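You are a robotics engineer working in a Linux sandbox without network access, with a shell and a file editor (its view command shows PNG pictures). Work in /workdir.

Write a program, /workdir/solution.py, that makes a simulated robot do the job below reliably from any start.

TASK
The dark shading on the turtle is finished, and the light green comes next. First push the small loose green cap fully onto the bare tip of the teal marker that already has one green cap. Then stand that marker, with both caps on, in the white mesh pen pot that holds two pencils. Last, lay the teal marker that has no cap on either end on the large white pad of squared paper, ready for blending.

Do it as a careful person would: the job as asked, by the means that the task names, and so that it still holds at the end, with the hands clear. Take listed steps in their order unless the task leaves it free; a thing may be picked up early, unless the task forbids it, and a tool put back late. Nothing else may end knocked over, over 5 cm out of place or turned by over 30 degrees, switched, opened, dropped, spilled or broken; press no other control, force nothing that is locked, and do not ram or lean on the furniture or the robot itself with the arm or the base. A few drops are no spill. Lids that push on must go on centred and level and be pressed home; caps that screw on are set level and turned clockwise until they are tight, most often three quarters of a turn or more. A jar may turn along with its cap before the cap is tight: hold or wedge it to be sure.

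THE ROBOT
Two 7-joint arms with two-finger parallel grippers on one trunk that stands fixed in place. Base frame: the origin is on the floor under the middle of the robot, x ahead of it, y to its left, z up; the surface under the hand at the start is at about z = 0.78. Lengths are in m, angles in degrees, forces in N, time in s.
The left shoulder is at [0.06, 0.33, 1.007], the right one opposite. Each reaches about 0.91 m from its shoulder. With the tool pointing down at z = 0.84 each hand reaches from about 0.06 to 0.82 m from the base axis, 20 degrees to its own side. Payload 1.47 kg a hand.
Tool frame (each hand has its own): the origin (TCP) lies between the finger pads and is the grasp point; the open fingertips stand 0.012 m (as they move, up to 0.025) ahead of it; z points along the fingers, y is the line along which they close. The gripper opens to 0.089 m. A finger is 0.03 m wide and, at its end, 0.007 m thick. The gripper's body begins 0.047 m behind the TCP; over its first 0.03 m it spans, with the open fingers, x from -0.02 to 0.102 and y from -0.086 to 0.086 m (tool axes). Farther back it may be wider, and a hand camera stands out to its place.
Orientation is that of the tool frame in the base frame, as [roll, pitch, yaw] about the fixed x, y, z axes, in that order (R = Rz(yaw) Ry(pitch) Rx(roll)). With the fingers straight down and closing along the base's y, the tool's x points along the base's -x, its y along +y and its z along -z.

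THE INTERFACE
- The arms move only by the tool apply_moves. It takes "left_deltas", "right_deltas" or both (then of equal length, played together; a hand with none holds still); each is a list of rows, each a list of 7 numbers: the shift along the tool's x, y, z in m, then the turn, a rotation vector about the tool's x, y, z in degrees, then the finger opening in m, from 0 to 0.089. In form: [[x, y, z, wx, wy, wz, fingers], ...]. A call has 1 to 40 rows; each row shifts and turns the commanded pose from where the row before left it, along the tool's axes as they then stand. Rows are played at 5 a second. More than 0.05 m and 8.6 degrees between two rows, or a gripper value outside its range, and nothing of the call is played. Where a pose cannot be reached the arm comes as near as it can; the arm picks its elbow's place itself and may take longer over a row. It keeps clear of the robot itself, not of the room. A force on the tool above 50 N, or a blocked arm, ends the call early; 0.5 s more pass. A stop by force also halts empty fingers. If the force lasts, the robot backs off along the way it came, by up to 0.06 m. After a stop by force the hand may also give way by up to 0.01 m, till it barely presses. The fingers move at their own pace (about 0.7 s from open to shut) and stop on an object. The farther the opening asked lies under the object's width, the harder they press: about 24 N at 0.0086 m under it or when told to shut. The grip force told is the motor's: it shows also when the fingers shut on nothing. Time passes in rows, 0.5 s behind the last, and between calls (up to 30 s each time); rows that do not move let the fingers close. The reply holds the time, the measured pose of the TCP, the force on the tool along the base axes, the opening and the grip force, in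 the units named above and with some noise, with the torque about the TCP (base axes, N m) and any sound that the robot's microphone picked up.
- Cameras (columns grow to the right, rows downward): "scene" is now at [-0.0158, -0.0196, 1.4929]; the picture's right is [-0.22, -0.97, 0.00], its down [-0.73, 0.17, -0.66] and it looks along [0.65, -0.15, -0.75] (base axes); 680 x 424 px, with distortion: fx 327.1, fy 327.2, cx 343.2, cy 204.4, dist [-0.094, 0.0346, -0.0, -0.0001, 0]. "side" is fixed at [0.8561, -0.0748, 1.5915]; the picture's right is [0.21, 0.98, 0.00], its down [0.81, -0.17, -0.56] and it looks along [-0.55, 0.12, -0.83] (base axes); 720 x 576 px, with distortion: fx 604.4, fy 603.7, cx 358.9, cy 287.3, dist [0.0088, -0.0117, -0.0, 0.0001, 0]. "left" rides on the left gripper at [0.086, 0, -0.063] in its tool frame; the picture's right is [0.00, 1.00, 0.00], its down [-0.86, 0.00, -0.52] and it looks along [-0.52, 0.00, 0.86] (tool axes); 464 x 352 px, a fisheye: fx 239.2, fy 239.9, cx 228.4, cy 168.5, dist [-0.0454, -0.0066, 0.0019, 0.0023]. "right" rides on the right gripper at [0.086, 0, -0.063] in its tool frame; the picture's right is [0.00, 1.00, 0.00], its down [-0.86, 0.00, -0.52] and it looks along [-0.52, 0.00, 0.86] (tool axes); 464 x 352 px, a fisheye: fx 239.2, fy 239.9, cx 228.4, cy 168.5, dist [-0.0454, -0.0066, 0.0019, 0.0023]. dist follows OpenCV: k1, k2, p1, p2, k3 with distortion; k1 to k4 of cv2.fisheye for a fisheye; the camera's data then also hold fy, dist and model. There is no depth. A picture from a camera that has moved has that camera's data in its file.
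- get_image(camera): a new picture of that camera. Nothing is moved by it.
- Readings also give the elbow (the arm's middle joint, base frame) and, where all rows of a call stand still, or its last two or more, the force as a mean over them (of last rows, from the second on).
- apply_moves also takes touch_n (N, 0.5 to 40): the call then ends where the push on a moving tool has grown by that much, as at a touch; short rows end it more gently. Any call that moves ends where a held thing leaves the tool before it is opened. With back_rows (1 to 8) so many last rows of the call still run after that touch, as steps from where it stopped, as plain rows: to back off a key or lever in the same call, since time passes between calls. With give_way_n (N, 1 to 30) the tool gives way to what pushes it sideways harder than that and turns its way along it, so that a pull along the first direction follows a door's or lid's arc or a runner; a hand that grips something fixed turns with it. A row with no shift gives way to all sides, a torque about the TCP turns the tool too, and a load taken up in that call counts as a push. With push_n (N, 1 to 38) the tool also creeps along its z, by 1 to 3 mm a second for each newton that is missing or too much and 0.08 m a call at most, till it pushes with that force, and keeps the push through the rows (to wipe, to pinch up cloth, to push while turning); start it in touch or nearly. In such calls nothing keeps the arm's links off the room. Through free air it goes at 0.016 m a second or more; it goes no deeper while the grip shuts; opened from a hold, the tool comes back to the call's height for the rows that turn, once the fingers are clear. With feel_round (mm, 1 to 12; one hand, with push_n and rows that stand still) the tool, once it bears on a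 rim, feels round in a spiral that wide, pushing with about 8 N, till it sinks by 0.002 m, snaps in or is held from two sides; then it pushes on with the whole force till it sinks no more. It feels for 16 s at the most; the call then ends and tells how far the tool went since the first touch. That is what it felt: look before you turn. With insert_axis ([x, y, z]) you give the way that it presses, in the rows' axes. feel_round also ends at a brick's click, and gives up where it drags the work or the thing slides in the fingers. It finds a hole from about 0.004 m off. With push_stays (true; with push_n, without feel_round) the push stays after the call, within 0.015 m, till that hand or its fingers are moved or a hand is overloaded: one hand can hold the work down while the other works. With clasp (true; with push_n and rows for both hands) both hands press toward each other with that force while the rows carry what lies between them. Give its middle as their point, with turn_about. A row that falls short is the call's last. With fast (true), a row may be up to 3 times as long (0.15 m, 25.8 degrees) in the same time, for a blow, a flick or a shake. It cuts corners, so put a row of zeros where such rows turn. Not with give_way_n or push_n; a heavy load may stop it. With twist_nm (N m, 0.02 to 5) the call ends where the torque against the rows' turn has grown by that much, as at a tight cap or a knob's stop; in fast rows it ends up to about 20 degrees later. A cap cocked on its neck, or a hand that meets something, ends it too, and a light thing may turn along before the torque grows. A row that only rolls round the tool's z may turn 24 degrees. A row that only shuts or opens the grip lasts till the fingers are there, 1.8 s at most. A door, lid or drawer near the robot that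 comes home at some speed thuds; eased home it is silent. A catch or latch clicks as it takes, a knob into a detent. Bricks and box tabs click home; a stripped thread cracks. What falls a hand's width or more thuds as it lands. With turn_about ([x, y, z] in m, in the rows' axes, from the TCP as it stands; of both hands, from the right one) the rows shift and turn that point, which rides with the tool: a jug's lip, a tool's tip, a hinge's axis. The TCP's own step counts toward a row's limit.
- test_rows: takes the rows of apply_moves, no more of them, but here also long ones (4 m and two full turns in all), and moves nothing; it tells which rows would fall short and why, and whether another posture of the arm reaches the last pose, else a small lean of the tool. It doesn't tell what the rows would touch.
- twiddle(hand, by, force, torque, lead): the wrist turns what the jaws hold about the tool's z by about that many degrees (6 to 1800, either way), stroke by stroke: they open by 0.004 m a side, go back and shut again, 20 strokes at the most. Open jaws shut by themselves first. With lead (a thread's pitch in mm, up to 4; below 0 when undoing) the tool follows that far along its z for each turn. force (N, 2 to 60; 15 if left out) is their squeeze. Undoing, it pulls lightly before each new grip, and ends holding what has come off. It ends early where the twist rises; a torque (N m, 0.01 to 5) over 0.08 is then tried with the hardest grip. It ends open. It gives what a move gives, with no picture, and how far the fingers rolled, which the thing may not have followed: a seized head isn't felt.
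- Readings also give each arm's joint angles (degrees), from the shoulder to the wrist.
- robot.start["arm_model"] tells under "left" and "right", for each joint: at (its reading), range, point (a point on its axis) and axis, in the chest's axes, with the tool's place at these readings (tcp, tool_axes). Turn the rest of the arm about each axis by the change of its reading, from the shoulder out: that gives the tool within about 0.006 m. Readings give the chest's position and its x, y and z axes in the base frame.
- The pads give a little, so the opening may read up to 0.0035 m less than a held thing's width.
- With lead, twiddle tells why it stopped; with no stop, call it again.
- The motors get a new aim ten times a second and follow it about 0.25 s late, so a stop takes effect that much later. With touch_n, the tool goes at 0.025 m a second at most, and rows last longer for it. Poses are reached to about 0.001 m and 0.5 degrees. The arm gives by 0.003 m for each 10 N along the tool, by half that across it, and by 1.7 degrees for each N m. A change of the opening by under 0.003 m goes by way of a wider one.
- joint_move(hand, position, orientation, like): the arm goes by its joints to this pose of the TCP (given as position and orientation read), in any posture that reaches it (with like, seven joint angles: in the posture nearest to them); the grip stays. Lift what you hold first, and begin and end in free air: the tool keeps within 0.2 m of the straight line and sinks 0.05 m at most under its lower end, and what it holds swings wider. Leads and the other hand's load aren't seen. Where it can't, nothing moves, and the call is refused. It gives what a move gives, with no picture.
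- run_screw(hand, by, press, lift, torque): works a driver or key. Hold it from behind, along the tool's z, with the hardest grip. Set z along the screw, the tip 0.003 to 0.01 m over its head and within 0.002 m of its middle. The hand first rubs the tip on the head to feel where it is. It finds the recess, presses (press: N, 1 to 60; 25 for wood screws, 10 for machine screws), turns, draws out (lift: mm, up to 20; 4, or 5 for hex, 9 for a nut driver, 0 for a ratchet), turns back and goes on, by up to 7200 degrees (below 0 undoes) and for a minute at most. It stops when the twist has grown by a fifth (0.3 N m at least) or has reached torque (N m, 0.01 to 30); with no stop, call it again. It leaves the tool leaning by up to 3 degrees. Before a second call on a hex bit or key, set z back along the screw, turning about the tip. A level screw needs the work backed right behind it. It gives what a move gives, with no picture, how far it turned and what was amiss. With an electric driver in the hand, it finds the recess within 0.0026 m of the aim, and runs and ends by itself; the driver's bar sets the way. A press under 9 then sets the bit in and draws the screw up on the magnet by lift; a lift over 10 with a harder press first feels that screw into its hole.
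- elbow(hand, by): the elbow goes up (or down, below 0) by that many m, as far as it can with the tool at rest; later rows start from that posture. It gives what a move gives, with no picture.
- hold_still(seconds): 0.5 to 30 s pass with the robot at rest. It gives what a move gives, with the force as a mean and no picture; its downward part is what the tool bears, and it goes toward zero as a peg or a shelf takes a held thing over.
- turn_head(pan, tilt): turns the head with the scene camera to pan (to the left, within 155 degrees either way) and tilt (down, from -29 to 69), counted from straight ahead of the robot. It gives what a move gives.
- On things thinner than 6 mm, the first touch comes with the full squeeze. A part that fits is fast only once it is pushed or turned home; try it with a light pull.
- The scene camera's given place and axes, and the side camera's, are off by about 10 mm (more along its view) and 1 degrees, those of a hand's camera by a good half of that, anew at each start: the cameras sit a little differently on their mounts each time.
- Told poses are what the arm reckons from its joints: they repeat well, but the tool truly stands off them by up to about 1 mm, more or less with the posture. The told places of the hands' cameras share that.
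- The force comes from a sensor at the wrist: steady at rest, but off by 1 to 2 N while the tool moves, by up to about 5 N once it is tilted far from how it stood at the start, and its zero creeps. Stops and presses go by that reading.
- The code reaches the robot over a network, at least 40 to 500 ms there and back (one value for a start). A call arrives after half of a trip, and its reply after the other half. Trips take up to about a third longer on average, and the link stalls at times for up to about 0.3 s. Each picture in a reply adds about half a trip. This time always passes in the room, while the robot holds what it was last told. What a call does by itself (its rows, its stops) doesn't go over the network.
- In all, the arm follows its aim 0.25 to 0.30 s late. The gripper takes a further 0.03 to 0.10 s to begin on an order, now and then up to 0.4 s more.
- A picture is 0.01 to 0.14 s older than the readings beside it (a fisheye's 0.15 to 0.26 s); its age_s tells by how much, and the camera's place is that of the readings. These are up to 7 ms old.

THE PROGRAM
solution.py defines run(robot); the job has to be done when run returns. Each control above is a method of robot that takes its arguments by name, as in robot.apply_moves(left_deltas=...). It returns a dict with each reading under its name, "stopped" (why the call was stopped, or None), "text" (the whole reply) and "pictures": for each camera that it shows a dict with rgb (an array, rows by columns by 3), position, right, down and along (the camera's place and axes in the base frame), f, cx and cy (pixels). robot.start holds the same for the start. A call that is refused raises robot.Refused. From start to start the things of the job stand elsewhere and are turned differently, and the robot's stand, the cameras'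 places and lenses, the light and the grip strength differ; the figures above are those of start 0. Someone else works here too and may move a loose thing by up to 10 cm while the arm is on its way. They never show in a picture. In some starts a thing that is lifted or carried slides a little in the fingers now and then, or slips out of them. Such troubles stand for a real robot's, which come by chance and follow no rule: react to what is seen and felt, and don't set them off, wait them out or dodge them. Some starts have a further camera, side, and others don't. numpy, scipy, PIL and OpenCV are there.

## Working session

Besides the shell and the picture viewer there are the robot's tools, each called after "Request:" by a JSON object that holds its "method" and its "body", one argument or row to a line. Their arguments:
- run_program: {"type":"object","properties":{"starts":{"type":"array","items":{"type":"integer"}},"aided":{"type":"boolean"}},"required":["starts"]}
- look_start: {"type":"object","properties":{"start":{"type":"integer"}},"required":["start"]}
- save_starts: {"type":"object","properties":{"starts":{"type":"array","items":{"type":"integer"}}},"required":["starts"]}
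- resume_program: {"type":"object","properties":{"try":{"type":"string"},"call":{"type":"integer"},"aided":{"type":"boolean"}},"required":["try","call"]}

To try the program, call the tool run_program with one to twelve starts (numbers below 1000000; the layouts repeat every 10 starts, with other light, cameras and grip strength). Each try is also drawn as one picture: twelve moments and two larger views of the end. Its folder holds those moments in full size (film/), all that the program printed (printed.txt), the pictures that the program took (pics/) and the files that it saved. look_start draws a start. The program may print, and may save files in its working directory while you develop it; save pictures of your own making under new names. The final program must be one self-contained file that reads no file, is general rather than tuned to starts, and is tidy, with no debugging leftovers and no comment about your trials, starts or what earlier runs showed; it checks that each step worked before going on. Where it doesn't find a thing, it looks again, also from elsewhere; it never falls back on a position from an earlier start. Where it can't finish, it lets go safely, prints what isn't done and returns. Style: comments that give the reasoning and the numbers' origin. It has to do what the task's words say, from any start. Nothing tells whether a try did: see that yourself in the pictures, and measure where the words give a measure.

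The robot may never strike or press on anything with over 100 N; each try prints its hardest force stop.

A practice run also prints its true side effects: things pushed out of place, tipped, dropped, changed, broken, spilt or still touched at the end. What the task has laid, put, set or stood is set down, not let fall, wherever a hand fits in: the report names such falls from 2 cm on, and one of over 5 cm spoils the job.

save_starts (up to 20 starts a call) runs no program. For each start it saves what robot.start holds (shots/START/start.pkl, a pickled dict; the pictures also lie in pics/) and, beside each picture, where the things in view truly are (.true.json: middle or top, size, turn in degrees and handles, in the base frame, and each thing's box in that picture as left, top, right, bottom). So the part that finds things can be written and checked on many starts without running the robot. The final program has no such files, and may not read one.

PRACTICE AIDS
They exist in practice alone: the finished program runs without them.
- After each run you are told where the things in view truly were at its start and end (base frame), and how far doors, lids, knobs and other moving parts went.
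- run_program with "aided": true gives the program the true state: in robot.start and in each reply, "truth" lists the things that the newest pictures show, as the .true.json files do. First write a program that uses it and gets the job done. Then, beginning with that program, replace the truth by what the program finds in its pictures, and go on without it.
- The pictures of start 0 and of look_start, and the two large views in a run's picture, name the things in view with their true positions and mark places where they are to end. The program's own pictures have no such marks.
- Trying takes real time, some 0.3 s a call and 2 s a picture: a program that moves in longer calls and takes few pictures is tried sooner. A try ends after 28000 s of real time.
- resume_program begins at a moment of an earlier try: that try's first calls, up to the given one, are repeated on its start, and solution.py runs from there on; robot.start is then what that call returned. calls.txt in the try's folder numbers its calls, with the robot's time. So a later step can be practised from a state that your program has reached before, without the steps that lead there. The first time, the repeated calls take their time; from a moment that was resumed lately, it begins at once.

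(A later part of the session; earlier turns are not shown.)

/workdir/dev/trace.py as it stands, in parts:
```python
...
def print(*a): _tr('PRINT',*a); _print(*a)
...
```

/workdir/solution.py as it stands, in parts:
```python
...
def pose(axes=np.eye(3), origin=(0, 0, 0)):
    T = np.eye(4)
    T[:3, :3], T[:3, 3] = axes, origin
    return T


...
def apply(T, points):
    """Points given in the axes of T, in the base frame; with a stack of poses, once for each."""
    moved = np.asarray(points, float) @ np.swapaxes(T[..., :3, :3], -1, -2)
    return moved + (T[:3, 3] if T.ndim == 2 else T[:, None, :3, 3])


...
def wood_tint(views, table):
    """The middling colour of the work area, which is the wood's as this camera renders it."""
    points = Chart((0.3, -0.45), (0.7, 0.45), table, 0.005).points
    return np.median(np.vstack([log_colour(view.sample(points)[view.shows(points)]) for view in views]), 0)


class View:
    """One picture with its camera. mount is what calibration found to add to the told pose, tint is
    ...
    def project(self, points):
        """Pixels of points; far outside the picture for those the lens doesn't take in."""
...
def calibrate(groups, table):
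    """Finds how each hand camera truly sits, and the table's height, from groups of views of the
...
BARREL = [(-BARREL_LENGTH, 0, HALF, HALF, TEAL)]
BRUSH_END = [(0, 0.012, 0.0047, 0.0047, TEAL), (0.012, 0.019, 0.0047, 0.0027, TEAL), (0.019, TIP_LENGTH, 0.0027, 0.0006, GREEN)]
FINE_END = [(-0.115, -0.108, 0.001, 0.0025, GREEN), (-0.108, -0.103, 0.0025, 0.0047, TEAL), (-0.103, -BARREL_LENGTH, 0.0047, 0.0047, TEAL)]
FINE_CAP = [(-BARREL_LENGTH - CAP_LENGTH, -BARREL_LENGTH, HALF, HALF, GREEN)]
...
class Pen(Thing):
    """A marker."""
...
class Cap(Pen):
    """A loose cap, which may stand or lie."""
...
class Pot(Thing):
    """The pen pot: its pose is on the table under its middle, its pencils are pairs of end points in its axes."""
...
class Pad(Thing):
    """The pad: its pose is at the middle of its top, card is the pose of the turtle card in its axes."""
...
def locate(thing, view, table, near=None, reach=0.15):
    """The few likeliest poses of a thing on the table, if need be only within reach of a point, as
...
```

```bash
cd /workdir && cat > dev/mont.py <<'E'
import sys,cv2,numpy as np
out,sc,cols,run=sys.argv[1],float(sys.argv[2]),int(sys.argv[3]),sys.argv[4]; ims=[]
for n in sys.argv[5:]:
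    im=cv2.imread(f'/workdir/runs/{run}/pics/{n}.png'); im=cv2.resize(im,None,fx=sc,fy=sc,interpolation=cv2.INTER_CUBIC if sc>1 else cv2.INTER_AREA)
    cv2.putText(im,n,(4,14),0,0.5,(0,255,255),1); ims.append(im)
H=max(i.shape[0] for i in ims);W=max(i.shape[1] for i in ims)
M=np.zeros((H*((len(ims)+cols-1)//cols),W*cols,3),np.uint8)
for k,i in enumerate(ims): M[k//cols*H:k//cols*H+i.shape[0],k%cols*W:k%cols*W+i.shape[1]]=i
cv2.imwrite(out,M)
E
python dev/mont.py /tmp/m1.png 0.9 4 032_start7077 022_left 023_right 026_right 029_right 040_left 042_left 045_left 047_left 050_left 052_left 055_left 059_left 061_left 066_left 069_left 072_left; sed -n 1,40p src/f_find.py
```

```text
# ---------------------------------------------------------------- keeping track of the things

class Missing(Mishap):
    """A thing wasn't found anywhere on the table."""


def centred(hold):
    """A pen's pose in the tool's axes once the flat pads have squared it up and centred it."""
    T = frame(hold[:3, 3] * [1, 0, 1], hold[:3, 2] * [1, 0, 1], EY)
    return max((T @ turn(EZ, roll) for roll in (0, 90, 180, 270)), key=lambda T: T[:3, 1] @ hold[:3, 1])


class Finder:
    """Finds the things with the robot's cameras. The head's camera places them only to about 0.03 m
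    and gives clues; what counts is what a hand's camera sees from near by."""

    def __init__(self, rig):
        self.rig = rig
        self.viewpoints = []  # where a camera has stood in the present search

    def get_ready(self):
        """Takes first clues, and calibrates both hand cameras."""
        rig = self.rig
        rig.call("turn_head", pan=0, tilt=50)
        view = self.overview()
        for thing in rig.things:
            thing.clue = next(iter(self.likenesses(thing, view)), None)
        # Views of one stretch of table from places and angles far apart: (x, y, height, yaw, lean).
        spots = [(0.40, 0.40, 0.24, 60, (10, -15)), (0.42, 0.20, 0.24, 130, (20, 20)),
                 (0.56, 0.24, 0.22, 90, (-20, 10)), (0.52, 0.34, 0.22, 30, (-15, -10))]
        # A good calibration has 400 or more patches that agree; with far fewer, other wood is tried.
        for back in (0, 0.05):
            groups = [[] for _ in rig.hands]
            for x, y, height, yaw, (forward, outward) in spots:
                goals = {hand: downward([x - back, hand.side * y, rig.table + height], hand.side * yaw, (forward, hand.side * outward))
                         for hand in rig.hands}
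                rig.move({hand: rig.route(hand, goal)[0] for hand, goal in goals.items()})
                for hand, group in zip(rig.hands, groups):
```

View /tmp/m1.png

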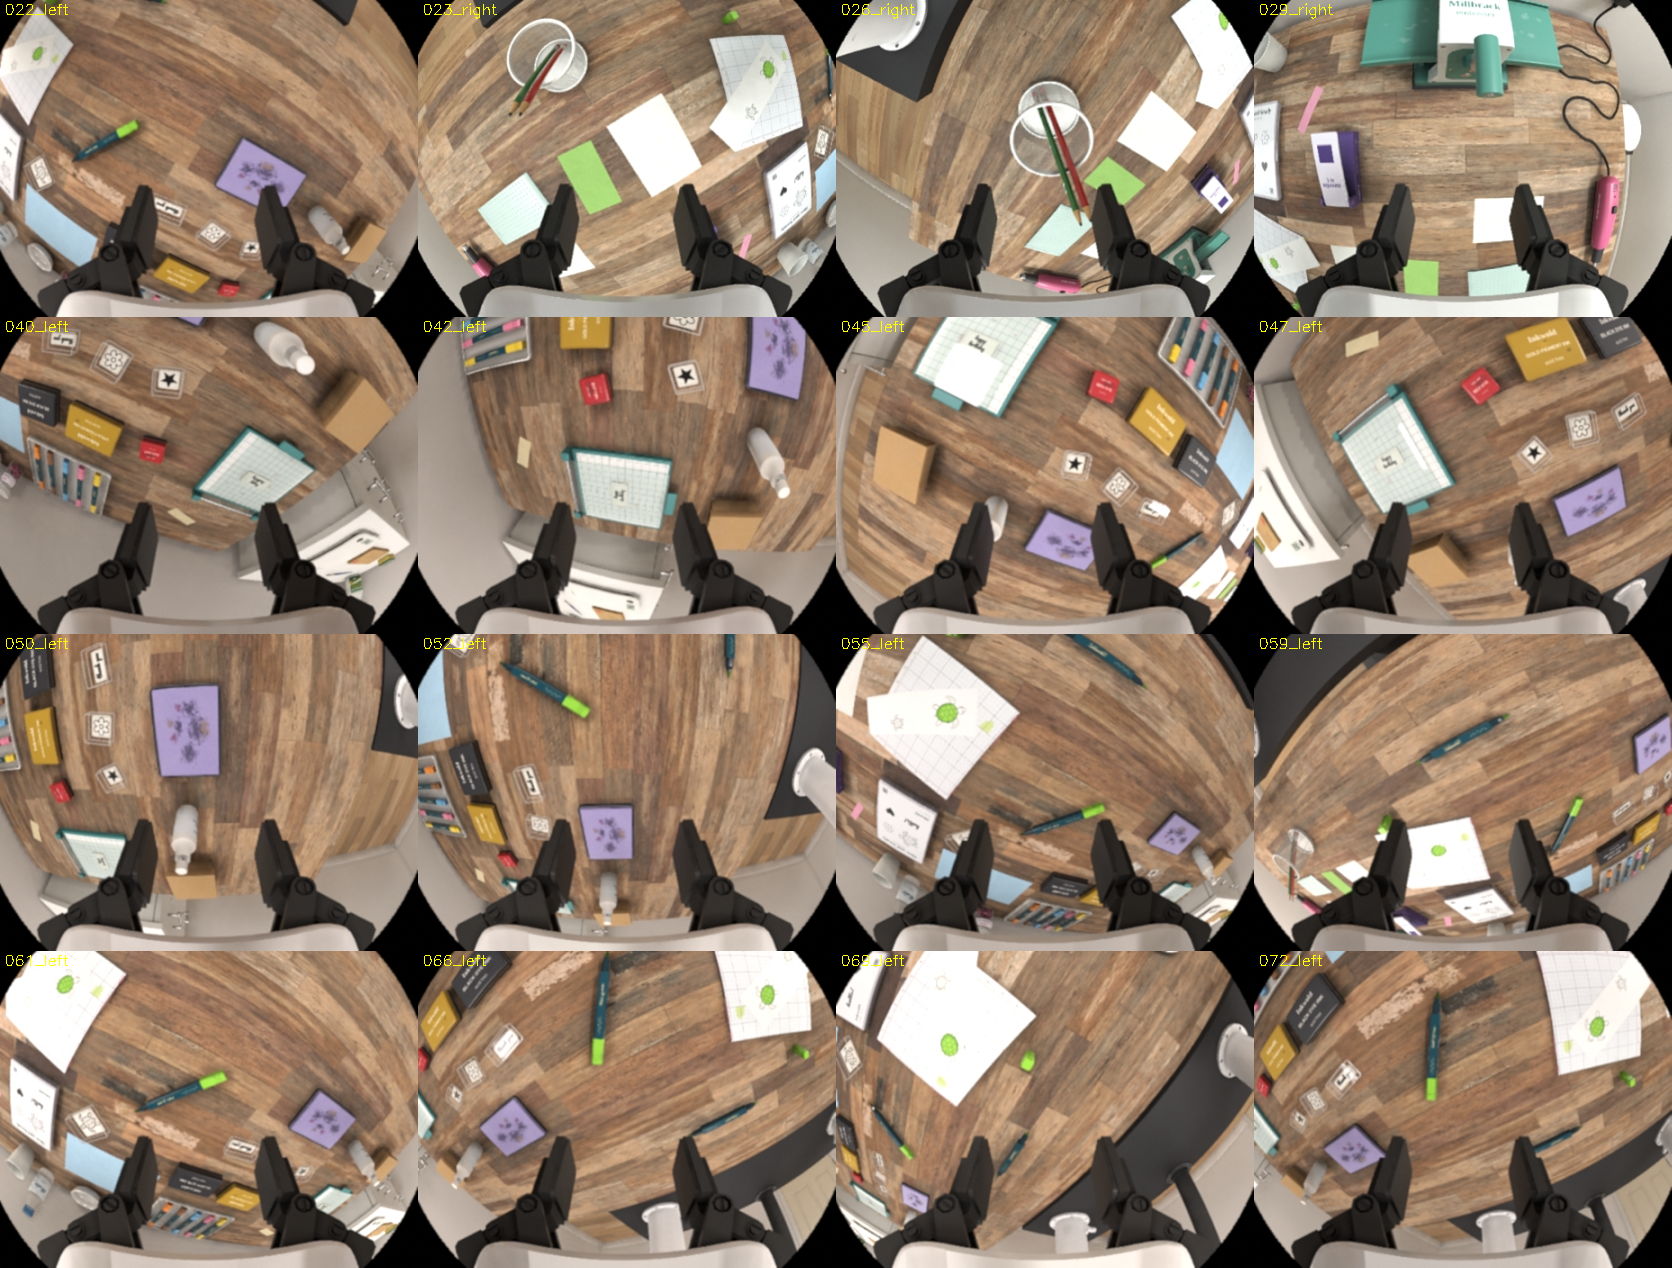

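```bash
cd /workdir && sed -n 1,195p src/b_cam.py; cat runs/032_start7077/pics/008_scene.json
```

```text
# ---------------------------------------------------------------- cameras

TEAL, GREEN, WHITE, RED = range(4)


def ramp(value, none, full):
    return np.clip((value - none) / (full - none), 0, 1)


def log_colour(rgb):
    """log(R / G), log(B / G) and log G: light and shade change only the last. 6 tames the grain of black."""
    r, g, b = np.moveaxis(np.log(rgb + 6), -1, 0)
    return np.stack([r - g, b - g, g], -1)


def wood_tint(views, table):
    """The middling colour of the work area, which is the wood's as this camera renders it."""
    points = Chart((0.3, -0.45), (0.7, 0.45), table, 0.005).points
    return np.median(np.vstack([log_colour(view.sample(points)[view.shows(points)]) for view in views]), 0)


class View:
    """One picture with its camera. mount is what calibration found to add to the told pose, tint is
    the wood's colour in this camera, screens are boxes (pose, corner, opposite corner) that hide things."""

    def __init__(self, picture, mount=np.eye(4), tint=None, screens=()):
        self.rgb, self.tint, self.screens = np.asarray(picture["rgb"], np.float32), tint, screens
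        axes = np.column_stack([picture["right"], picture["down"], picture["along"]])
        self.told = pose(Rotation.from_matrix(axes).as_matrix(), picture["position"])
        self.pose = self.told @ mount
        self.focal = np.array([picture["f"], picture.get("fy", picture["f"])])
        self.centre = np.array([picture["cx"], picture["cy"]])
        self.dist = np.concatenate([picture.get("dist", []), np.zeros(5)])
        self.fisheye = picture.get("model") == "fisheye"

    def colours(self):
        """How surely each pixel is TEAL, GREEN, WHITE and RED, from 0 to 1. With white paper at (0, 0),
        (log R/G, log B/G) measures (0.18, -0.19) for the wood, (-0.1 to -0.8, 0.1) for a barrel,
        (-0.3, -1) for a cap and (1, -0.1) for the red pencil."""
        u, v, light = np.moveaxis(log_colour(cv2.GaussianBlur(self.rgb, (0, 0), 0.6)) - self.tint, -1, 0)
        # The exposure changes from picture to picture, so brightness is counted from the wood in this one.
        light = light - np.median(np.append(light[np.hypot(u, v) < 0.08], 0))
        u, v = u + 0.18, v - 0.19
        teal = ramp(u, -0.02, -0.18) * ramp(v, -0.32, -0.18) * ramp(light, 0.35, 0.05) * ramp(light, -2.2, -1.8)
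        green = ramp(v, -0.25, -0.55) * ramp(u, 0.02, -0.12)
        white = ramp(light + v, -0.15, 0.35) * ramp(np.hypot(u, v), 0.24, 0.12)
        return np.float32(np.stack([teal, green, white, ramp(u, 0.3, 0.6) * ramp(v, -0.45, -0.3)], -1))

    def _stretch(self, angle):
        k = self.dist
        return angle * (1 + k[0] * angle ** 2 + k[1] * angle ** 4 + k[2] * angle ** 6 + k[3] * angle ** 8)

    def project(self, points):
        """Pixels of points; far outside the picture for those the lens doesn't take in."""
        P = (np.asarray(points) - self.pose[:3, 3]) @ self.pose[:3, :3]
        radius = np.linalg.norm(P[..., :2], axis=-1, keepdims=True) + 1e-12
        angle = np.arctan2(radius, P[..., 2:])
        if self.fisheye:
            flat = P[..., :2] / radius * self._stretch(angle)
        else:
            k1, k2, p1, p2, k3 = self.dist[:5]
            x, y = np.moveaxis(P[..., :2] / np.maximum(P[..., 2:], 1e-3), -1, 0)
            r2 = x * x + y * y
            gain = 1 + r2 * (k1 + r2 * (k2 + r2 * k3))
            flat = np.stack([x * gain + 2 * p1 * x * y + p2 * (r2 + 2 * x * x),
                             y * gain + p1 * (r2 + 2 * y * y) + 2 * p2 * x * y], -1)
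        # The fisheyes' image circle ends a little over 1 rad from the axis.
        return np.where(angle < 1.02, flat * self.focal + self.centre, -1e3)

    def rays(self, pixels):
        """Directions of a fisheye's pixels in the camera's own axes."""
        flat = (pixels - self.centre) / self.focal
        radius = np.linalg.norm(flat, axis=-1, keepdims=True) + 1e-12
        angles = np.linspace(0, 1.4, 700)
        angle = np.interp(radius, self._stretch(angles), angles)
        return np.concatenate([flat / radius * np.sin(angle), np.cos(angle)], -1)

    def depth(self):
        """How far each pixel sees before a screen is in the way; 0 along the picture's border."""
        depth = np.pad(np.full(np.array(self.rgb.shape[:2]) - 6, 9, np.float32), 3)
        if self.screens:
            rays = np.float32(self.rays(np.indices(depth.shape[::-1]).T)).reshape(-1, 3).T
        for T, low, high in self.screens:
            camera = np.float32(inverse(T) @ self.pose)
            a, b = (np.float32([low, high])[..., None] - camera[:3, 3:]) / (camera[:3, :3] @ rays + 1e-9)
            enter, leave = np.minimum(a, b).max(0), np.maximum(a, b).min(0)
            depth = np.minimum(depth, np.where((0 < enter) & (enter < leave), enter, 9).reshape(depth.shape))
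        return depth

    def shows(self, points):
        """Which points lie in the picture and aren't behind a screen."""
        return self.sample(points, cv2.erode(self.depth, np.ones((3, 3)))) > np.linalg.norm(points - self.pose[:3, 3], axis=-1)

    def sample(self, points, image=None):
        """The picture's colours (or another image's values) where these points appear."""
        return pick(self.rgb if image is None else image, self.project(points))


def pick(image, pixels):
    """Bilinear values of an image at pixels (... x 2); 0 outside."""
    grid = np.asarray(pixels, np.float32)
    flat = grid.reshape(-1, 2)
    padded = np.resize(flat, (len(flat) // 512 + 1, 512, 2))  # cv2.remap limits each side's length
    values = cv2.remap(image, padded, None, cv2.INTER_LINEAR)
    return values.reshape((-1,) + image.shape[2:])[:len(flat)].reshape(grid.shape[:-1] + image.shape[2:])


class Chart:
    """A level grid of points (rows along x, columns along y) on which pictures are laid flat."""

    def __init__(self, low, high, z, step):
        self.low, self.step, self.z = np.asarray(low, float), step, z
        count = np.round((np.asarray(high) - self.low) / step).astype(int) + 1
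        self.points = self.place(np.moveaxis(np.indices(count), 0, -1))

    def place(self, cells):
        xy = self.low + np.asarray(cells) * self.step
        return np.concatenate([xy, np.full(xy.shape[:-1] + (1,), self.z)], -1)


def match_grain(a, b, table, reach):
    """Rays of two views that meet the same bit of wood grain, found by correlating patches of
    both pictures laid flat on the table; reach is the largest shift looked for, in chart cells."""
    middle = (a.pose[:2, 3] + b.pose[:2, 3]) / 2
    chart = Chart(middle - 0.3, middle + 0.3, table, 0.0012)
    flat, both = [], True
    for view in (a, b):
        pixels = view.project(chart.points)
        grey = np.log(pick(view.rgb, pixels).mean(-1) + 20)
        flat.append(cv2.GaussianBlur(grey, (0, 0), 0.9) - cv2.GaussianBlur(grey, (0, 0), 5))
        # The camera's own fingers begin just under the picture's middle.
        both = both & np.all((pixels > 2) & (pixels < [view.rgb.shape[1] - 3, view.centre[1] + 0.12 * view.focal[1]]), -1)
    half = 16
    rim = half + reach
    both = ndimage.minimum_filter(both, 2 * half + 5)
    here, there = [], []
    for i, j in itertools.product(range(rim, len(both) - rim, 14), repeat=2):
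        if not both[i, j]:
            continue
        score = cv2.matchTemplate(flat[1][i - rim:i + rim + 1, j - rim:j + rim + 1],
                                  flat[0][i - half:i + half + 1, j - half:j + half + 1], cv2.TM_CCOEFF_NORMED)
        u, v = np.unravel_index(score.argmax(), score.shape)
        if score[u, v] < 0.65 or min(u, v) == 0 or max(u, v) == 2 * reach:
            continue
        s = score[u - 1:u + 2, v - 1:v + 2]
        twist = (s[2, 2] - s[2, 0] - s[0, 2] + s[0, 0]) / 4
        bend = np.array([[s[2, 1] - 2 * s[1, 1] + s[0, 1], twist], [twist, s[1, 2] - 2 * s[1, 1] + s[1, 0]]])
        if np.linalg.eigvalsh(bend).max() > -0.03:  # a patch with one straight edge slides along it
            continue
        here.append([i, j])
        there.append([i + u - reach, j + v - reach] - np.linalg.solve(bend, [s[2, 1] - s[0, 1], s[1, 2] - s[1, 0]]) / 2)
    return [unit(apply(inverse(view.pose), chart.place(np.reshape(cells, (-1, 2))))) for view, cells in ((a, here), (b, there))]


def calibrate(groups, table):
    """Finds how each hand camera truly sits, and the table's height, from groups of views of the
    table (one group a camera): only the right values make the grain of all views coincide.
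    Gives the mounts, the height and for each camera the number of patches that agree."""
    views = [(k, view) for k, group in enumerate(groups) for view in group]
    # The unknowns and their told errors: each mount (6 mm, 0.6 degrees), each view's arm pose
    # (under 1 mm) and last the table's height.
    spread = np.array([0.006, 0.006, 0.006, 0.01, 0.01, 0.01] * len(groups)
                      + [0.0004, 0.0004, 0.0004, 0.001, 0.001, 0.001] * len(views) + [0.003])
    x = np.zeros(len(spread))

    def poses(x):
        parts = [nudge(v) for v in x[:-1].reshape(-1, 6)]
        return [view.told @ parts[k] @ parts[len(groups) + i] for i, (k, view) in enumerate(views)]

    def misses(x):
        """Where the two rays of each match meet the table apart, in pixels (of about 1/240 rad)."""
        found, Ts = [], poses(x)
        for pair, rays in matches:
            ends, heights = [], [Ts[i][2, 3] - table - x[-1] for i in pair]
            for i, ray, height in zip(pair, rays, heights):
                d = ray @ Ts[i][:3, :3].T
                ends.append(Ts[i][:2, 3] - d[:, :2] * height / d[:, 2:])
            found.append((ends[0] - ends[1]) / np.mean(heights) * 240)
        return found

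    pairs = [(i, j) for i, j in itertools.combinations(range(len(views)), 2) if views[i][0] == views[j][0]]
    for reach, noises in ((28, (10, 3, 1)), (6, (1, 0.5)), (3, (0.5,))):
        matches = [((i, j), match_grain(views[i][1], views[j][1], table + x[-1], reach)) for i, j in pairs]
        for noise in noises:
            x = robust_fit(lambda v: np.concatenate(misses(v)).ravel() / noise, x, spread, 1, 3)
        for (_, view), T in zip(views, poses(x)):
            view.pose = T
    agreed = np.zeros(len(groups), int)
    for ((i, _), _), miss in zip(matches, misses(x)):
        agreed[views[i][0]] += np.sum(np.linalg.norm(miss, axis=1) < 0.8)
    return [nudge(v) for v in x[:6 * len(groups)].reshape(-1, 6)], table + x[-1], agreed
{"position": [-0.01, 0.0001, 1.4843], "right": [-0.0007, -1.0, 0.0], "down": [-0.7667, 0.0005, -0.642], "along": [0.642, -0.0005, -0.7667], "f": 288.2, "cx": 343.2, "cy": 204.4, "fy": 288.3, "dist": [-0.094, 0.0346, -0.0, -0.0001, 0], "model": "radial", "age_s": 0.031}
```

```bash
cd /workdir && sed -n 1,34p src/c_things.py; sed -n 68,168p src/c_things.py; sed -n 1,45p src/g_job.py
```

```text
# ---------------------------------------------------------------- the things and how they look
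# Sizes were measured in calibrated close-up pictures. A marker's z axis points to its brush tip
# from the shoulder of its barrel. A cap's points from its mouth to its closed end, so a cap that
# is fully on has the same pose as its marker.

HALF = 0.0066  # barrel and caps are rounded squares, twice this across
CAP_LENGTH, BARREL_LENGTH, TIP_LENGTH = 0.035, 0.089, 0.029
POT_RADIUS, POT_HEIGHT, POT_FLOOR = 0.0395, 0.0973, 0.004  # to the middle of the rim's 4 mm wire
PENCIL_LENGTH, PENCIL_RADIUS = 0.172, 0.004
PAD_SIDE, PAD_HEIGHT = 0.188, 0.004
CARD_LENGTH, CARD_WIDTH, TURTLE = 0.208, 0.066, 0.06  # the green shell is this far from the card's middle
WORK_AREA = (0.2, -0.6), (0.84, 0.6)  # from the table's front edge to the end of the arms' reach

# Parts of a pen-like thing: (from z, to z, half width there, half width here, colour).
CAP_PARTS = [(0, CAP_LENGTH, HALF, HALF, GREEN)]
BARREL = [(-BARREL_LENGTH, 0, HALF, HALF, TEAL)]
BRUSH_END = [(0, 0.012, 0.0047, 0.0047, TEAL), (0.012, 0.019, 0.0047, 0.0027, TEAL), (0.019, TIP_LENGTH, 0.0027, 0.0006, GREEN)]
FINE_END = [(-0.115, -0.108, 0.001, 0.0025, GREEN), (-0.108, -0.103, 0.0025, 0.0047, TEAL), (-0.103, -BARREL_LENGTH, 0.0047, 0.0047, TEAL)]
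FINE_CAP = [(-BARREL_LENGTH - CAP_LENGTH, -BARREL_LENGTH, HALF, HALF, GREEN)]


def on_section(direction, half):
    """Points of a pen's section |x|^p + |y|^p = half^p: a rounded square (p = 4), but round (p = 2) toward the tips."""
    p = np.where(half < HALF, 2, 4)
    return direction * half / np.sum(np.abs(direction) ** p, -1, keepdims=True) ** (1 / p)


def spots_of(colour, view, z, step, spread=2):
    """The points of a level grid over the work area where the picture has this colour within spread steps."""
    points = Chart(*WORK_AREA, z, step).points
    return points[ndimage.maximum_filter(view.sample(points, view.colours)[..., colour], spread) > 0.4]


class Pen(Thing):
    """A marker."""
    play, sure = 4, 0.45

    def __init__(self, name, parts):
        super().__init__(name)
        self.parts = parts

    @property
    def ends(self):
        return self.parts[0][0], self.parts[-1][1]

    @property
    def middle(self):
        return EZ * np.mean(self.ends)

    def own_balls(self):
        low, high = self.ends
        z = np.linspace(low + HALF, high - HALF, int((high - low) / 0.012) + 1)
        return np.column_stack([0 * z, 0 * z, z, 0 * z + HALF])

    def profile(self, z):
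        """Half widths and colours at these places along it."""
        start, end, wide, narrow, colour = np.array(self.parts)[np.searchsorted([part[1] for part in self.parts[:-1]], z)].T
        return wide + (narrow - wide) * (z - start) / (end - start), colour.astype(int)

    def lying(self, spots, yaws):
        return planar(spots, yaws) @ frame([0, 0, 0], EX, EY) @ shift(-self.middle)

    def guesses(self, view, table):
        poses = self.lying(spots_of(TEAL, view, table + HALF, 0.004), np.arange(0, 360, 6))
        z = np.linspace(*self.ends, 10)[1:-1]
        spine = view.sample(apply(poses, np.outer(z, EZ)), view.colours)[:, np.arange(len(z)), self.profile(z)[1]]
        return poses[spine.mean(1) > 0.35]

    def outline(self, poses, view):
        """Its outline in a view, for a stack of poses: the points and the way outward at each, in its own
        axes, then their colours and which of them belong to its two ends."""
        eye = np.einsum("nij,ni->nj", poses[:, :3, :3], view.pose[:3, 3] - poses[:, :3, 3])[:, None]
        near = unit(eye * [1, 1, 0])
        across = np.cross(EZ, near)
        points, outward, colours = [], [], []
        z = np.linspace(self.ends[0] + 0.002, self.ends[1] - 0.002, 32)
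        half, colour = self.profile(z)
        for way in (1, -1):
            normal = unit(way * across + near * HALF / np.linalg.norm(eye[..., :2], axis=-1, keepdims=True))
            # The line of sight grazes a rounded square toward the cube root of its normal.
            points.append(on_section(np.where(half[:, None] < HALF, normal, np.cbrt(normal)), half[:, None]) + np.outer(z, EZ))
            outward.append(normal + 0 * points[-1])
            colours.append(colour)
        seams = [(part[1], 1) for part, after in zip(self.parts, self.parts[1:]) if part[4] != after[4]]
        spread = np.linspace(-0.6, 0.6, 5)[:, None]
        for z, way in [(self.ends[0], -1), (self.ends[1], 1)] + seams:
            half, colour = self.profile(np.full(len(spread), z))
            # An end whose face is in sight has its outline on the far side.
            facing = (z in self.ends) & ((eye[..., 2:] - z) * way > 0)
            points.append(on_section(np.where(facing, -near, near) + across * spread, half[:, None]) + z * EZ)
            outward.append(way * unit(np.cross(eye - points[-1], across)))
            colours.append(colour)
        piece = np.repeat(np.arange(len(colours)), [len(colour) for colour in colours])
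        return np.hstack(points), np.hstack(outward), np.hstack(colours), (piece == 2) | (piece == 3)

    def score(self, poses, view, alone=True):
        """Its colours have to show inside its outline and to stop there. Each quarter of its length has
        to fit and nothing may go on beyond its ends, or one marker or cap would pass for the other;
        but not so where it isn't alone: in fingers or in the pot."""
        points, outward, colour, end = self.outline(poses, view)
        rim = apply(poses, points)
        pixels = view.project(rim)
        step = view.project(apply(poses, points + outward * 0.001)) - pixels  # for 1 mm
        blur, index = unit(step), np.arange(len(colour))
        half = self.profile(points[0, :, 2])[0]
        fit = gloss = goes_on = 0
        for margin in (0.5, 1.5, 3.5):  # mm: wide margins find it, narrow ones place it
            inside = pick(view.colours, pixels - np.minimum(margin, half[:, None] * 1000) * step - 0.5 * blur)
            outside = pick(view.colours, pixels + margin * step + 1.5 * blur)
            fit += inside[:, index, colour] * (1 - outside[:, index, colour]) / 3
            gloss += inside[..., WHITE] / 3
            goes_on += outside[:, end][..., [TEAL, GREEN]].max(-1).mean(1) / 3
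        # A point counts for the length of outline it stands for; thin tips blur away and count less.
        weight = np.linalg.norm(np.gradient(pixels, axis=1), axis=-1)
        weight = np.minimum(weight, 2 * np.median(weight, 1, keepdims=True) + 1) * half / HALF
        # Gloss turns the plastic white, which speaks neither for it nor against it.
        seen = weight * view.shows(rim + unit(view.pose[:3, 3] - rim) * 0.003) * (1 - 0.8 * gloss)
        fit = np.minimum(fit / (1 - 0.8 * gloss), 1)
        whole = mean_in_sight(fit, seen, weight.sum(1) * (0.7 if alone else 0.15) + 1)
        if not alone:
            return whole
        quarter = np.minimum(np.interp(points[0, :, 2], self.ends, [0, 4]).astype(int), 3) == np.arange(4)[:, None]
        doubt = 0.15 * weight @ quarter.T + 0.1
        quarters = ((fit * seen) @ quarter.T + 0.7 * whole[:, None] * doubt) / (seen @ quarter.T + doubt)
        return (whole + quarters.min(1)) / 2 * (1 - goes_on)

    def study(self, view):
        """Places it exactly. Its height stays: one picture tells that worse than the table does."""
        play = [0.004, 0.004, 0.0001, 0.001, 0.001, np.radians(self.play)]
        self.pose, = fit_outlines([(self, shift(apply(self.pose, self.middle)), play)], [view])


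class Cap(Pen):


# ---------------------------------------------------------------- the job

STAND_OFF = 0.07  # from this far before a grasp the hand's camera has the thing in the middle of its picture
APART = 0.06  # between the marker's shoulder and the cap's mouth when they first meet: 0.03 m from the tip


def hides_marker(tool, cap):
    """Whether a cap's mouth points away from the camera of the tool that holds it. Cap and fingers would
    then hide a marker before it or in it, and neither could the tip be lined up nor the pot be hit."""
    return tool[..., :3, 0] @ cap[:3, 2] > 0.2


class Job:
    def __init__(self, robot):
        self.marker = Pen("the marker with the green cap", FINE_CAP + BARREL + BRUSH_END)
        self.bare = Pen("the marker without caps", FINE_END + BARREL + BRUSH_END)
        self.cap, self.pot, self.pad = Cap("the loose cap"), Pot("the pen pot"), Pad("the pad")
        self.rig = Rig(robot, [self.marker, self.bare, self.cap, self.pot, self.pad])
        self.finder = Finder(self.rig)

    # ------------------------------------------------------------ picking up

    def grasps(self, pen):
        """Tool poses that take hold of a pen or cap where it is, and how awkward each hold is."""
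        origin, axis, side = pen.pose[:3, 3], pen.pose[:3, 2], pen.pose[:3, 1]
        options = []  # (where the fingertips end, the line they close along, lean toward the camera's side, cost)
        if abs(axis[2]) > 0.7:
            # It stands. The fingers take the upper half, so the cameras see the half with the mouth;
            # if the mouth is up, only fingers that come from the side leave it free.
            top = apply(pen.pose, [0, 0, max(pen.ends, key=lambda z: z * axis[2])])
            leans = (0, -10, -20, 15, 30, 45, 60) if axis[2] > 0 else (60,)
            options = [(top - EZ * 0.019, apply(turn(EZ, spin), side), lean, abs(lean) / 40) for spin in (0, 90, 180, 270) for lean in leans]
        else:
            across = unit(np.cross(axis, EZ))  # puts the camera on the side that the axis points to
            if pen is self.cap:  # leaning toward the mouth leaves room for the other hand
                spots = [(0.024, way, lean, (35 - lean) / 20 + 4 * (lean < 0)) for way in (1, -1) for lean in (35, 20, 5, -10, -20)]
            elif pen is self.bare:
                spots = [(-BARREL_LENGTH / 2 + by, way, lean, abs(lean) / 30 + abs(by) * 50)
                         for by in (0, 0.025, -0.025) for way in (1, -1) for lean in (0, 15, 30, -10)]
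            elif self.snapped():  # by an end, leaning so that the gripper stays above the pot's rim
                spots = [(z, way, lean, (45 - lean) / 8) for z, way in ((0.014, -1), (-0.014 - BARREL_LENGTH, 1)) for lean in (45, 30, 15)]
            else:  # near the tip, yet far enough that the fingers don't hide it
                spots = [(-0.034 - by, way, lean, abs(lean) / 30 + (way < 0) * 4 + by * 70)
```

View /workdir/runs/032_start7077/pics/008_scene.png

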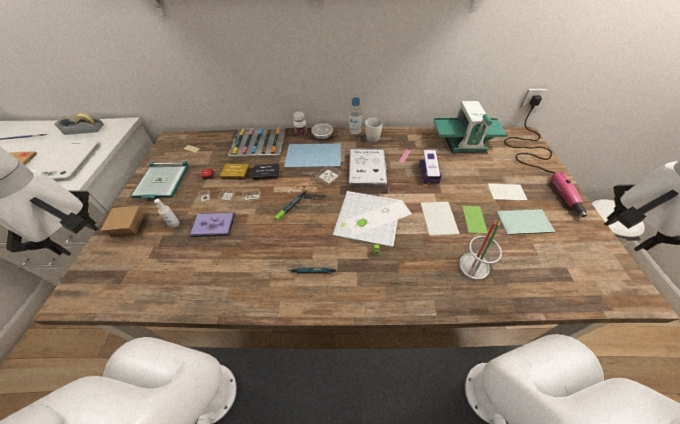

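```bash
cd /workdir && cat > dev/clue.py <<'E'
import sys,json,glob,cv2,numpy as np
sys.path.insert(0,'/workdir')
from solution import *
def load(p):
    d=json.load(open(p[:-4]+'.json')); d['rgb']=cv2.imread(p)[...,::-1]; return d
for p in sys.argv[1:]:
    v=View(load(p)); v.tint=wood_tint([v],0.78)
    print(p,'f',v.focal[0],'tint',np.round(v.tint,2))
    for t in (Pen("capped", FINE_CAP + BARREL + BRUSH_END),Pen("bare", FINE_END + BARREL + BRUSH_END),Cap("cap"),Pot("pot"),Pad("pad")):
        print('  ',t.name,t.sure,[(round(float(f),2),np.round(apply(T,t.middle)[:2],2).tolist()) for f,_,T in locate(t,v,0.78)][:5])
E
python dev/clue.py runs/032_start7077/pics/0{08,36,64}_scene.png; sed -n 395,446p src/g_job.py
```

```text
runs/032_start7077/pics/008_scene.png f 288.2 tint [ 0.2  -0.23  4.77]
   capped 0.45 [(0.36, [0.58, 0.16]), (0.25, [0.69, 0.58]), (0.23, [0.69, 0.58]), (0.23, [0.66, 0.58]), (0.23, [0.74, 0.58])]
   bare 0.45 [(0.6, [0.85, -0.49]), (0.51, [0.69, 0.58]), (0.49, [0.68, 0.58]), (0.49, [0.72, 0.58]), (0.45, [0.72, 0.58])]
   cap 0.68 [(0.85, [0.53, 0.2]), (0.8, [0.41, -0.09]), (0.59, [0.41, -0.09]), (0.58, [0.41, -0.09]), (0.53, [0.5, -0.05])]
   pot 0.38 [(0.42, [0.36, -0.36])]
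   pad 0.6 [(0.74, [0.53, -0.08]), (0.39, [0.53, -0.06]), (0.38, [0.52, -0.11]), (0.36, [0.76, -0.06]), (0.36, [0.76, -0.12])]
runs/032_start7077/pics/036_scene.png f 288.2 tint [ 0.21 -0.23  4.72]
   capped 0.45 [(0.37, [0.58, 0.16]), (0.25, [0.69, 0.58]), (0.23, [0.69, 0.58]), (0.22, [0.66, 0.58]), (0.22, [0.74, 0.58])]
   bare 0.45 [(0.49, [0.68, 0.58]), (0.48, [0.67, 0.58]), (0.48, [0.73, 0.58]), (0.48, [0.72, 0.58]), (0.46, [0.71, 0.58])]
   cap 0.68 [(0.84, [0.53, 0.2]), (0.84, [0.41, -0.09]), (0.63, [0.41, -0.09]), (0.63, [0.41, -0.09]), (0.53, [0.5, -0.06])]
   pot 0.38 [(0.41, [0.36, -0.36])]
   pad 0.6 [(0.74, [0.53, -0.08]), (0.4, [0.53, -0.06]), (0.38, [0.52, -0.11]), (0.37, [0.76, -0.06]), (0.36, [0.76, -0.12])]
runs/032_start7077/pics/064_scene.png f 288.2 tint [ 0.21 -0.23  4.72]
   capped 0.45 [(0.35, [0.58, 0.16]), (0.25, [0.69, 0.58]), (0.23, [0.69, 0.58]), (0.23, [0.74, 0.58]), (0.21, [0.65, 0.58])]
   bare 0.45 [(0.61, [0.85, -0.49]), (0.51, [0.73, 0.58]), (0.51, [0.69, 0.58]), (0.49, [0.67, 0.58]), (0.46, [0.72, 0.58])]
   cap 0.68 [(0.84, [0.53, 0.2]), (0.84, [0.41, -0.09]), (0.6, [0.41, -0.09]), (0.6, [0.41, -0.09]), (0.54, [0.5, -0.06])]
   pot 0.38 [(0.42, [0.36, -0.36])]
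   pad 0.6 [(0.75, [0.53, -0.08]), (0.39, [0.54, -0.06]), (0.38, [0.52, -0.11]), (0.36, [0.76, -0.06]), (0.36, [0.76, -0.12])]
        grid = np.arange(-0.08, 0.081, 0.005)
        x, y, yaw = [a.ravel() for a in np.meshgrid(grid, grid, np.arange(0, 180, 5))]
        points = np.column_stack([x, y, 0 * x])[:, None] + heading(yaw)[:, None] * (z - z.mean())[:, None]
        room = edge = PAD_SIDE / 2 - np.abs(points).max((1, 2))
        if pad.card is not None:
            outside = np.abs(apply(inverse(pad.card), points)[..., :2]) - [CARD_LENGTH / 2, CARD_WIDTH / 2]
            room = np.minimum(edge, outside.max(2).min(1) - HALF)
        cost = np.where(edge > 0.008, (room.max() - room) / 0.005 + np.hypot(x, y) / 0.02, np.inf)
        best = np.argsort(cost)[:40]
        places = [pad.pose @ frame([x[i], y[i], HALF], heading(yaw[i] + flip), EZ) @ turn(EZ, roll) @ shift(-self.bare.middle)
                  for i in best for flip in (0, 180) for roll in (0, 90, 180, 270)]
        return np.array(places), np.repeat(cost[best], 8)

    def lay_marker(self):
        self.deliver(self.bare, self.pad, self.places_on_pad, 0.09)
        if not self.finder.lies_on(self.bare, self.pad):
            raise Mishap("the marker isn't seen lying on the pad")

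    # ------------------------------------------------------------ all of it

    def start_afresh(self):
        """Empties both hands and takes them to rest, each as far as it goes."""
        for action, hand in itertools.product((self.put_down, self.rig.withdraw), self.rig.hands):
            try:
                action(hand)
            except Mishap as mishap:
                print("While clearing the hands:", mishap)

    def carry_out(self):
        rig = self.rig
        steps = [("getting the cameras ready", self.finder.get_ready), ("capping the marker", self.cap_marker),
                 ("standing it in the pot", self.stand_marker), ("laying the other marker on the pad", self.lay_marker)]
        searches = 0
        while steps and rig.mishaps < 12 and searches < 3:
            try:
                for hand in sorted(rig.hands, key=lambda hand: bool(hand.load)):
                    if hand.tangled:
                        rig.untangle(hand)
                steps[0][1]()
                steps, rig.mishaps = steps[1:], 0
            except Mishap as mishap:
                print(f"While {steps[0][0]}: {mishap}.")
                rig.mishaps += 1
                searches += isinstance(mishap, Missing)
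                if rig.mishaps % 4 == 0:
                    self.start_afresh()
        self.start_afresh()
        print("Not done: " + ", ".join(name for name, _ in steps) + "." if steps else "The job is done.")


def run(robot):
    Job(robot).carry_out()
```

```bash
cd /workdir && cat > dev/clue2.py <<'E'
import sys,json,glob,cv2,numpy as np
sys.path.insert(0,'/workdir')
from solution import *
def load(p):
    d=json.load(open(p[:-4]+'.json')); d['rgb']=cv2.imread(p)[...,::-1]; return d
run=sys.argv[1]
cal={h:[View(load(p)) for p in sorted(glob.glob(f'runs/{run}/pics/*_{h}.png'))[1:5]] for h in ('left','right')}
tint={h:wood_tint(cal[h],0.78) for h in cal}
for n in sys.argv[2:]:
    v=View(load(f'runs/{run}/pics/{n}.png'),tint=tint[n.split('_')[1]])
    for t in (Pen("capped", FINE_CAP + BARREL + BRUSH_END),Pen("bare", FINE_END + BARREL + BRUSH_END)):
        print(n,t.name,[(round(float(f),2),np.round(apply(T,t.middle)[:2],2).tolist()) for f,_,T in locate(t,v,0.78)][:4])
E
python dev/clue2.py 032_start7077 029_right 040_left 042_left 045_left 047_left 050_left 052_left 055_left 059_left 061_left 066_left 072_left
```

```text
029_right capped []
029_right bare []
040_left capped []
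040_left bare []
042_left capped []
042_left bare []
045_left capped [(0.43, [0.6, 0.19]), (0.16, [0.6, 0.19])]
045_left bare [(0.27, [0.6, 0.2]), (0.25, [0.6, 0.2])]
047_left capped []
047_left bare []
050_left capped []
050_left bare []
052_left capped [(0.75, [0.61, 0.19]), (0.25, [0.61, 0.19]), (0.2, [0.36, 0.12]), (0.19, [0.36, 0.12])]
052_left bare [(0.38, [0.6, 0.19]), (0.37, [0.6, 0.19]), (0.22, [0.36, 0.12]), (0.22, [0.36, 0.12])]
055_left capped [(0.58, [0.36, 0.09]), (0.54, [0.61, 0.19]), (0.42, [0.36, 0.08]), (0.38, [0.36, 0.08])]
055_left bare [(0.76, [0.36, 0.1]), (0.74, [0.36, 0.1]), (0.46, [0.36, 0.07]), (0.33, [0.6, 0.19])]
059_left capped [(0.4, [0.61, 0.19]), (0.29, [0.36, 0.09]), (0.28, [0.36, 0.12]), (0.26, [0.36, 0.09])]
059_left bare [(0.55, [0.36, 0.1]), (0.54, [0.36, 0.1]), (0.37, [0.85, 0.17]), (0.37, [0.85, 0.17])]
061_left capped [(0.62, [0.61, 0.19]), (0.22, [0.61, 0.19])]
061_left bare [(0.34, [0.6, 0.19]), (0.32, [0.6, 0.19]), (0.16, [0.65, 0.16])]
066_left capped [(0.81, [0.6, 0.19]), (0.35, [0.61, 0.19]), (0.34, [0.64, 0.17]), (0.32, [0.64, 0.16])]
066_left bare [(0.41, [0.64, 0.16]), (0.41, [0.36, 0.1]), (0.4, [0.36, 0.1]), (0.4, [0.6, 0.19])]
072_left capped [(0.77, [0.61, 0.19]), (0.29, [0.59, 0.2]), (0.28, [0.61, 0.19]), (0.24, [0.63, 0.17])]
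072_left bare [(0.41, [0.6, 0.19]), (0.39, [0.6, 0.19]), (0.25, [0.36, 0.09]), (0.24, [0.36, 0.09])]
```

```bash
cd /workdir && ls runs | sed 's/_.*//' | uniq -c | tr '\n' ' '; ls runs/029_*/pics/*scene.png | head; ls runs/029_start5400/pics | head -20
```

```text
      1 002       1 003       1 004       1 005       1 006       3 007       1 008       1 009       1 010       9 011       1 012       1 013       1 014       9 015       6 016       7 017       6 018      10 019       6 020       4 021       4 022       6 023      10 024      12 025       6 026       6 027       6 028      10 029       1 030      10 031      10 032 runs/029_start5400/pics/000_scene.png
runs/029_start5400/pics/005_scene.png
runs/029_start5411/pics/000_scene.png
runs/029_start5411/pics/007_scene.png
runs/029_start5422/pics/000_scene.png
runs/029_start5422/pics/007_scene.png
runs/029_start5422/pics/035_scene.png
runs/029_start5433/pics/000_scene.png
runs/029_start5433/pics/007_scene.png
runs/029_start5444/pics/000_scene.png
000_left.json
000_left.png
000_right.json
000_right.png
000_scene.json
000_scene.png
000_side.json
000_side.png
005_scene.json
005_scene.png
007_left.json
007_left.png
008_right.json
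008_right.png
011_left.json
011_left.png
012_right.json
012_right.png
014_left.json
014_left.png
```

```bash
cd /workdir && ls runs/032_start7022/pics | grep png | tr '\n' ' '; cat > dev/padtrack.py <<'E'
import sys,json,glob,cv2,numpy as np
sys.path.insert(0,'/workdir')
from solution import *
def load(p):
    d=json.load(open(p[:-4]+'.json')); d['rgb']=cv2.imread(p)[...,::-1]; return d
run=sys.argv[1]
cal={h:[View(load(p)) for p in sorted(glob.glob(f'runs/{run}/pics/*_{h}.png'))[1:5]] for h in ('left','right')}
mounts,table,ag=calibrate([cal['left'],cal['right']],0.78); print(table,ag)
M=dict(zip(('left','right'),mounts))
tint={h:wood_tint(cal[h],table) for h in cal}
for p in sorted(glob.glob(f'runs/{run}/pics/*_left.png')+glob.glob(f'runs/{run}/pics/*_right.png'))[2:]:
    h=p[:-4].split('_')[-1]
    v=View(load(p),M[h],tint[h])
    r=locate(Pad('p'),v,table,np.array([0.666,-0.161,0.78]),0.03)[:1]
    for f,_,T in r:
        if f>0.5: print(p[-14:],round(float(f),2),np.round(T[:2,3],4),round(np.degrees(np.arctan2(T[1,0],T[0,0]))%90,1))
E
python dev/padtrack.py 032_start7022
```

```text
000_left.png 000_right.png 000_scene.png 000_side.png 007_scene.png 009_left.png 010_right.png 013_left.png 014_right.png 017_left.png 018_right.png 020_left.png 021_right.png 024_right.png 026_left.png 029_left.png 031_left.png 034_left.png 038_left.png 043_right.png 047_right.png 053_right.png 056_right.png 058_right.png 062_right.png 073_left.png 074_right.png 076_left.png 077_right.png 084_left.png 085_right.png 090_right.png 091_right.png 094_right.png 096_scene.png 098_right.png 100_right.png 103_right.png 112_right.png 114_right.png 117_right.png 120_right.png 125_right.png 126_right.png 135_right.png 0.7799355564475674 [855 637]
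/010_right.png 0.73 [ 0.666  -0.1577] 18.4
/018_right.png 0.51 [ 0.6697 -0.1875] 9.4
/021_right.png 0.75 [ 0.6668 -0.1572] 19.1
/024_right.png 0.57 [ 0.6742 -0.1815] 18.1
s/026_left.png 0.83 [ 0.6668 -0.1585] 18.4
s/029_left.png 0.59 [ 0.667  -0.1612] 19.1
/043_right.png 0.5 [ 0.6635 -0.16  ] 16.9
/053_right.png 0.72 [ 0.6673 -0.1597] 17.8
/056_right.png 0.76 [ 0.6643 -0.1602] 19.7
/058_right.png 0.76 [ 0.6645 -0.1602] 19.7
/062_right.png 0.69 [ 0.6643 -0.1575] 15.0
/074_right.png 0.73 [ 0.6605 -0.165 ] 21.9
/077_right.png 0.73 [ 0.6607 -0.1653] 21.9
s/084_left.png 0.55 [ 0.6605 -0.164 ] 20.6
/085_right.png 0.72 [ 0.663  -0.1653] 20.9
/098_right.png 0.71 [ 0.664  -0.1623] 20.9
/100_right.png 0.73 [ 0.668  -0.1595] 20.6
/114_right.png 0.75 [ 0.661  -0.1625] 21.9
/125_right.png 0.6 [ 0.67   -0.1822] 20.3
/126_right.png 0.6 [ 0.6702 -0.1835] 20.0
/135_right.png 0.7 [ 0.6618 -0.1635] 21.6
```

```bash
cd /workdir && python dev/mont.py /tmp/m1.png 1.1 3 032_start7022 047_right 053_right 056_right 058_right 062_right 074_right
```

```text
(no output)
```

View /tmp/m1.png

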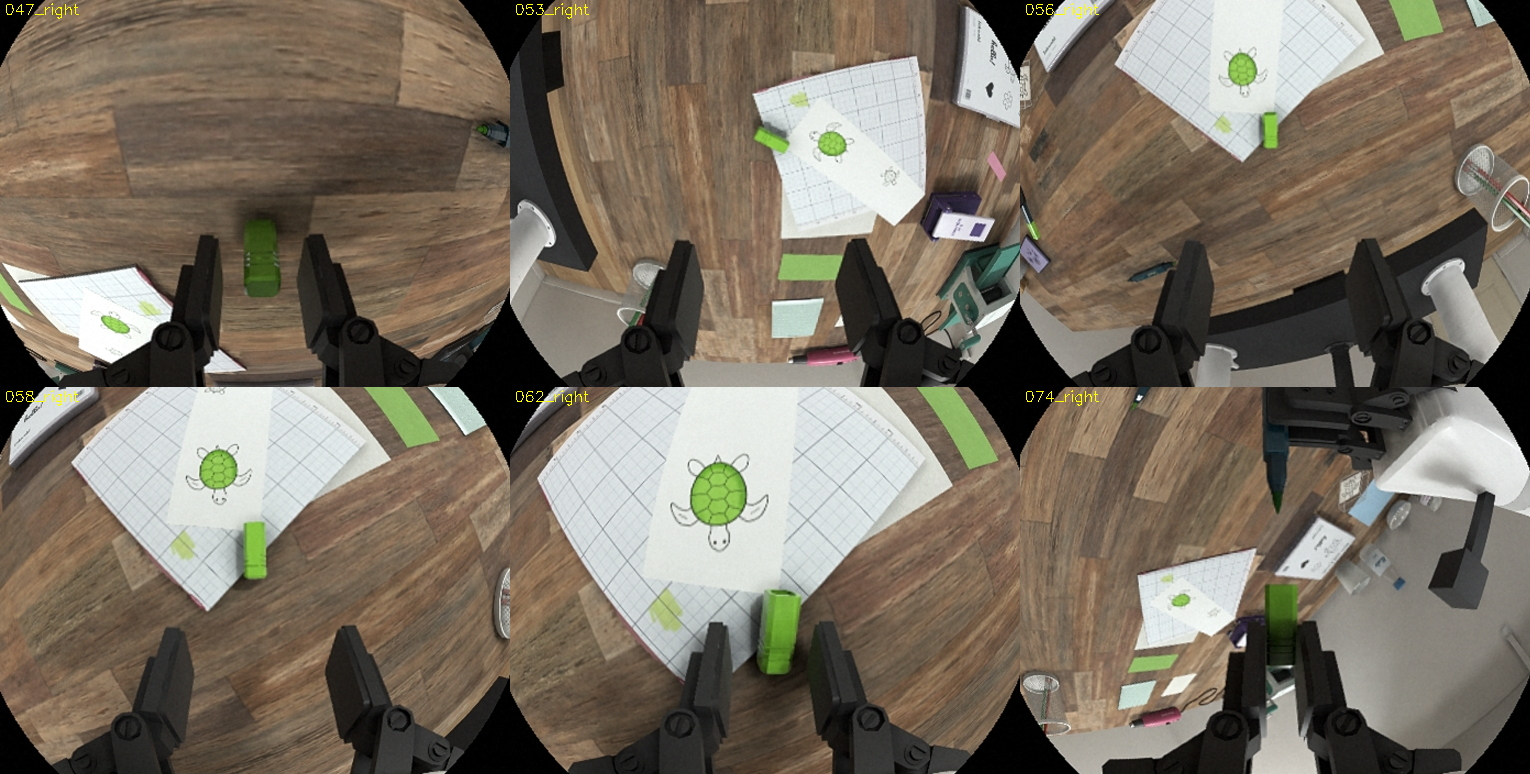

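```bash
cd /workdir && cat > dev/ends.py <<'E'
import sys,json,glob,cv2,numpy as np
sys.path.insert(0,'/workdir')
from solution import *
def load(p):
    d=json.load(open(p[:-4]+'.json')); d['rgb']=cv2.imread(p)[...,::-1]; return d
runs={7000:(0.315,-0.197,0.543,-0.082),7011:(0.402,-0.113,0.612,-0.093),7022:(0.379,-0.388,0.665,-0.164),7033:(0.467,-0.246,0.604,0),7044:(0.378,-0.079,0.65,-0.008),
7055:(0.352,-0.26,0.55,-0.101),7066:(0.438,-0.35,0.647,-0.05),7077:(0.367,-0.356,0.553,-0.065),7088:(0.497,-0.145,0.696,-0.008),7099:(0.291,-0.125,0.546,-0.04)}
rows=[[],[]]
for s,(px,py,qx,qy) in runs.items():
    P=sorted(glob.glob(f'runs/032_start{s}/pics/*_left.png')+glob.glob(f'runs/032_start{s}/pics/*_right.png'))
    for k,(pt,back) in enumerate((([px,py,0.87],9),([qx,qy,0.785],1))):
        best=None
        for p in P[::-1][:back]:
            v=View(load(p)); u=v.project(np.array(pt)); d=np.linalg.norm(v.pose[:3,3]-pt)
            if 90<u[0]<374 and 40<u[1]<200 and d<0.42: best=(p,u,d); break
        if best is None: p=P[-1]; best=(p,np.array([232,130]),0.25)
        p,u,d=best; im=cv2.imread(p); r=int(min(150,0.14/d*240))
        im=cv2.copyMakeBorder(im,200,200,200,200,cv2.BORDER_CONSTANT); x,y=(u+200).astype(int)
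        c=cv2.resize(im[y-r:y+r,x-r:x+r],(300,300),interpolation=cv2.INTER_CUBIC); cv2.putText(c,f'{s} {p.split("/")[-1][:-4]}',(4,14),0,0.5,(0,255,255),1); rows[k].append(c)
cv2.imwrite('/tmp/m1.png',np.vstack([np.hstack(r[i:i+5]) for r in rows for i in (0,5)]))
E
python dev/ends.py; cmp solution.py runs/032_start7099/solution.py && echo same file
```

```text
same file
```

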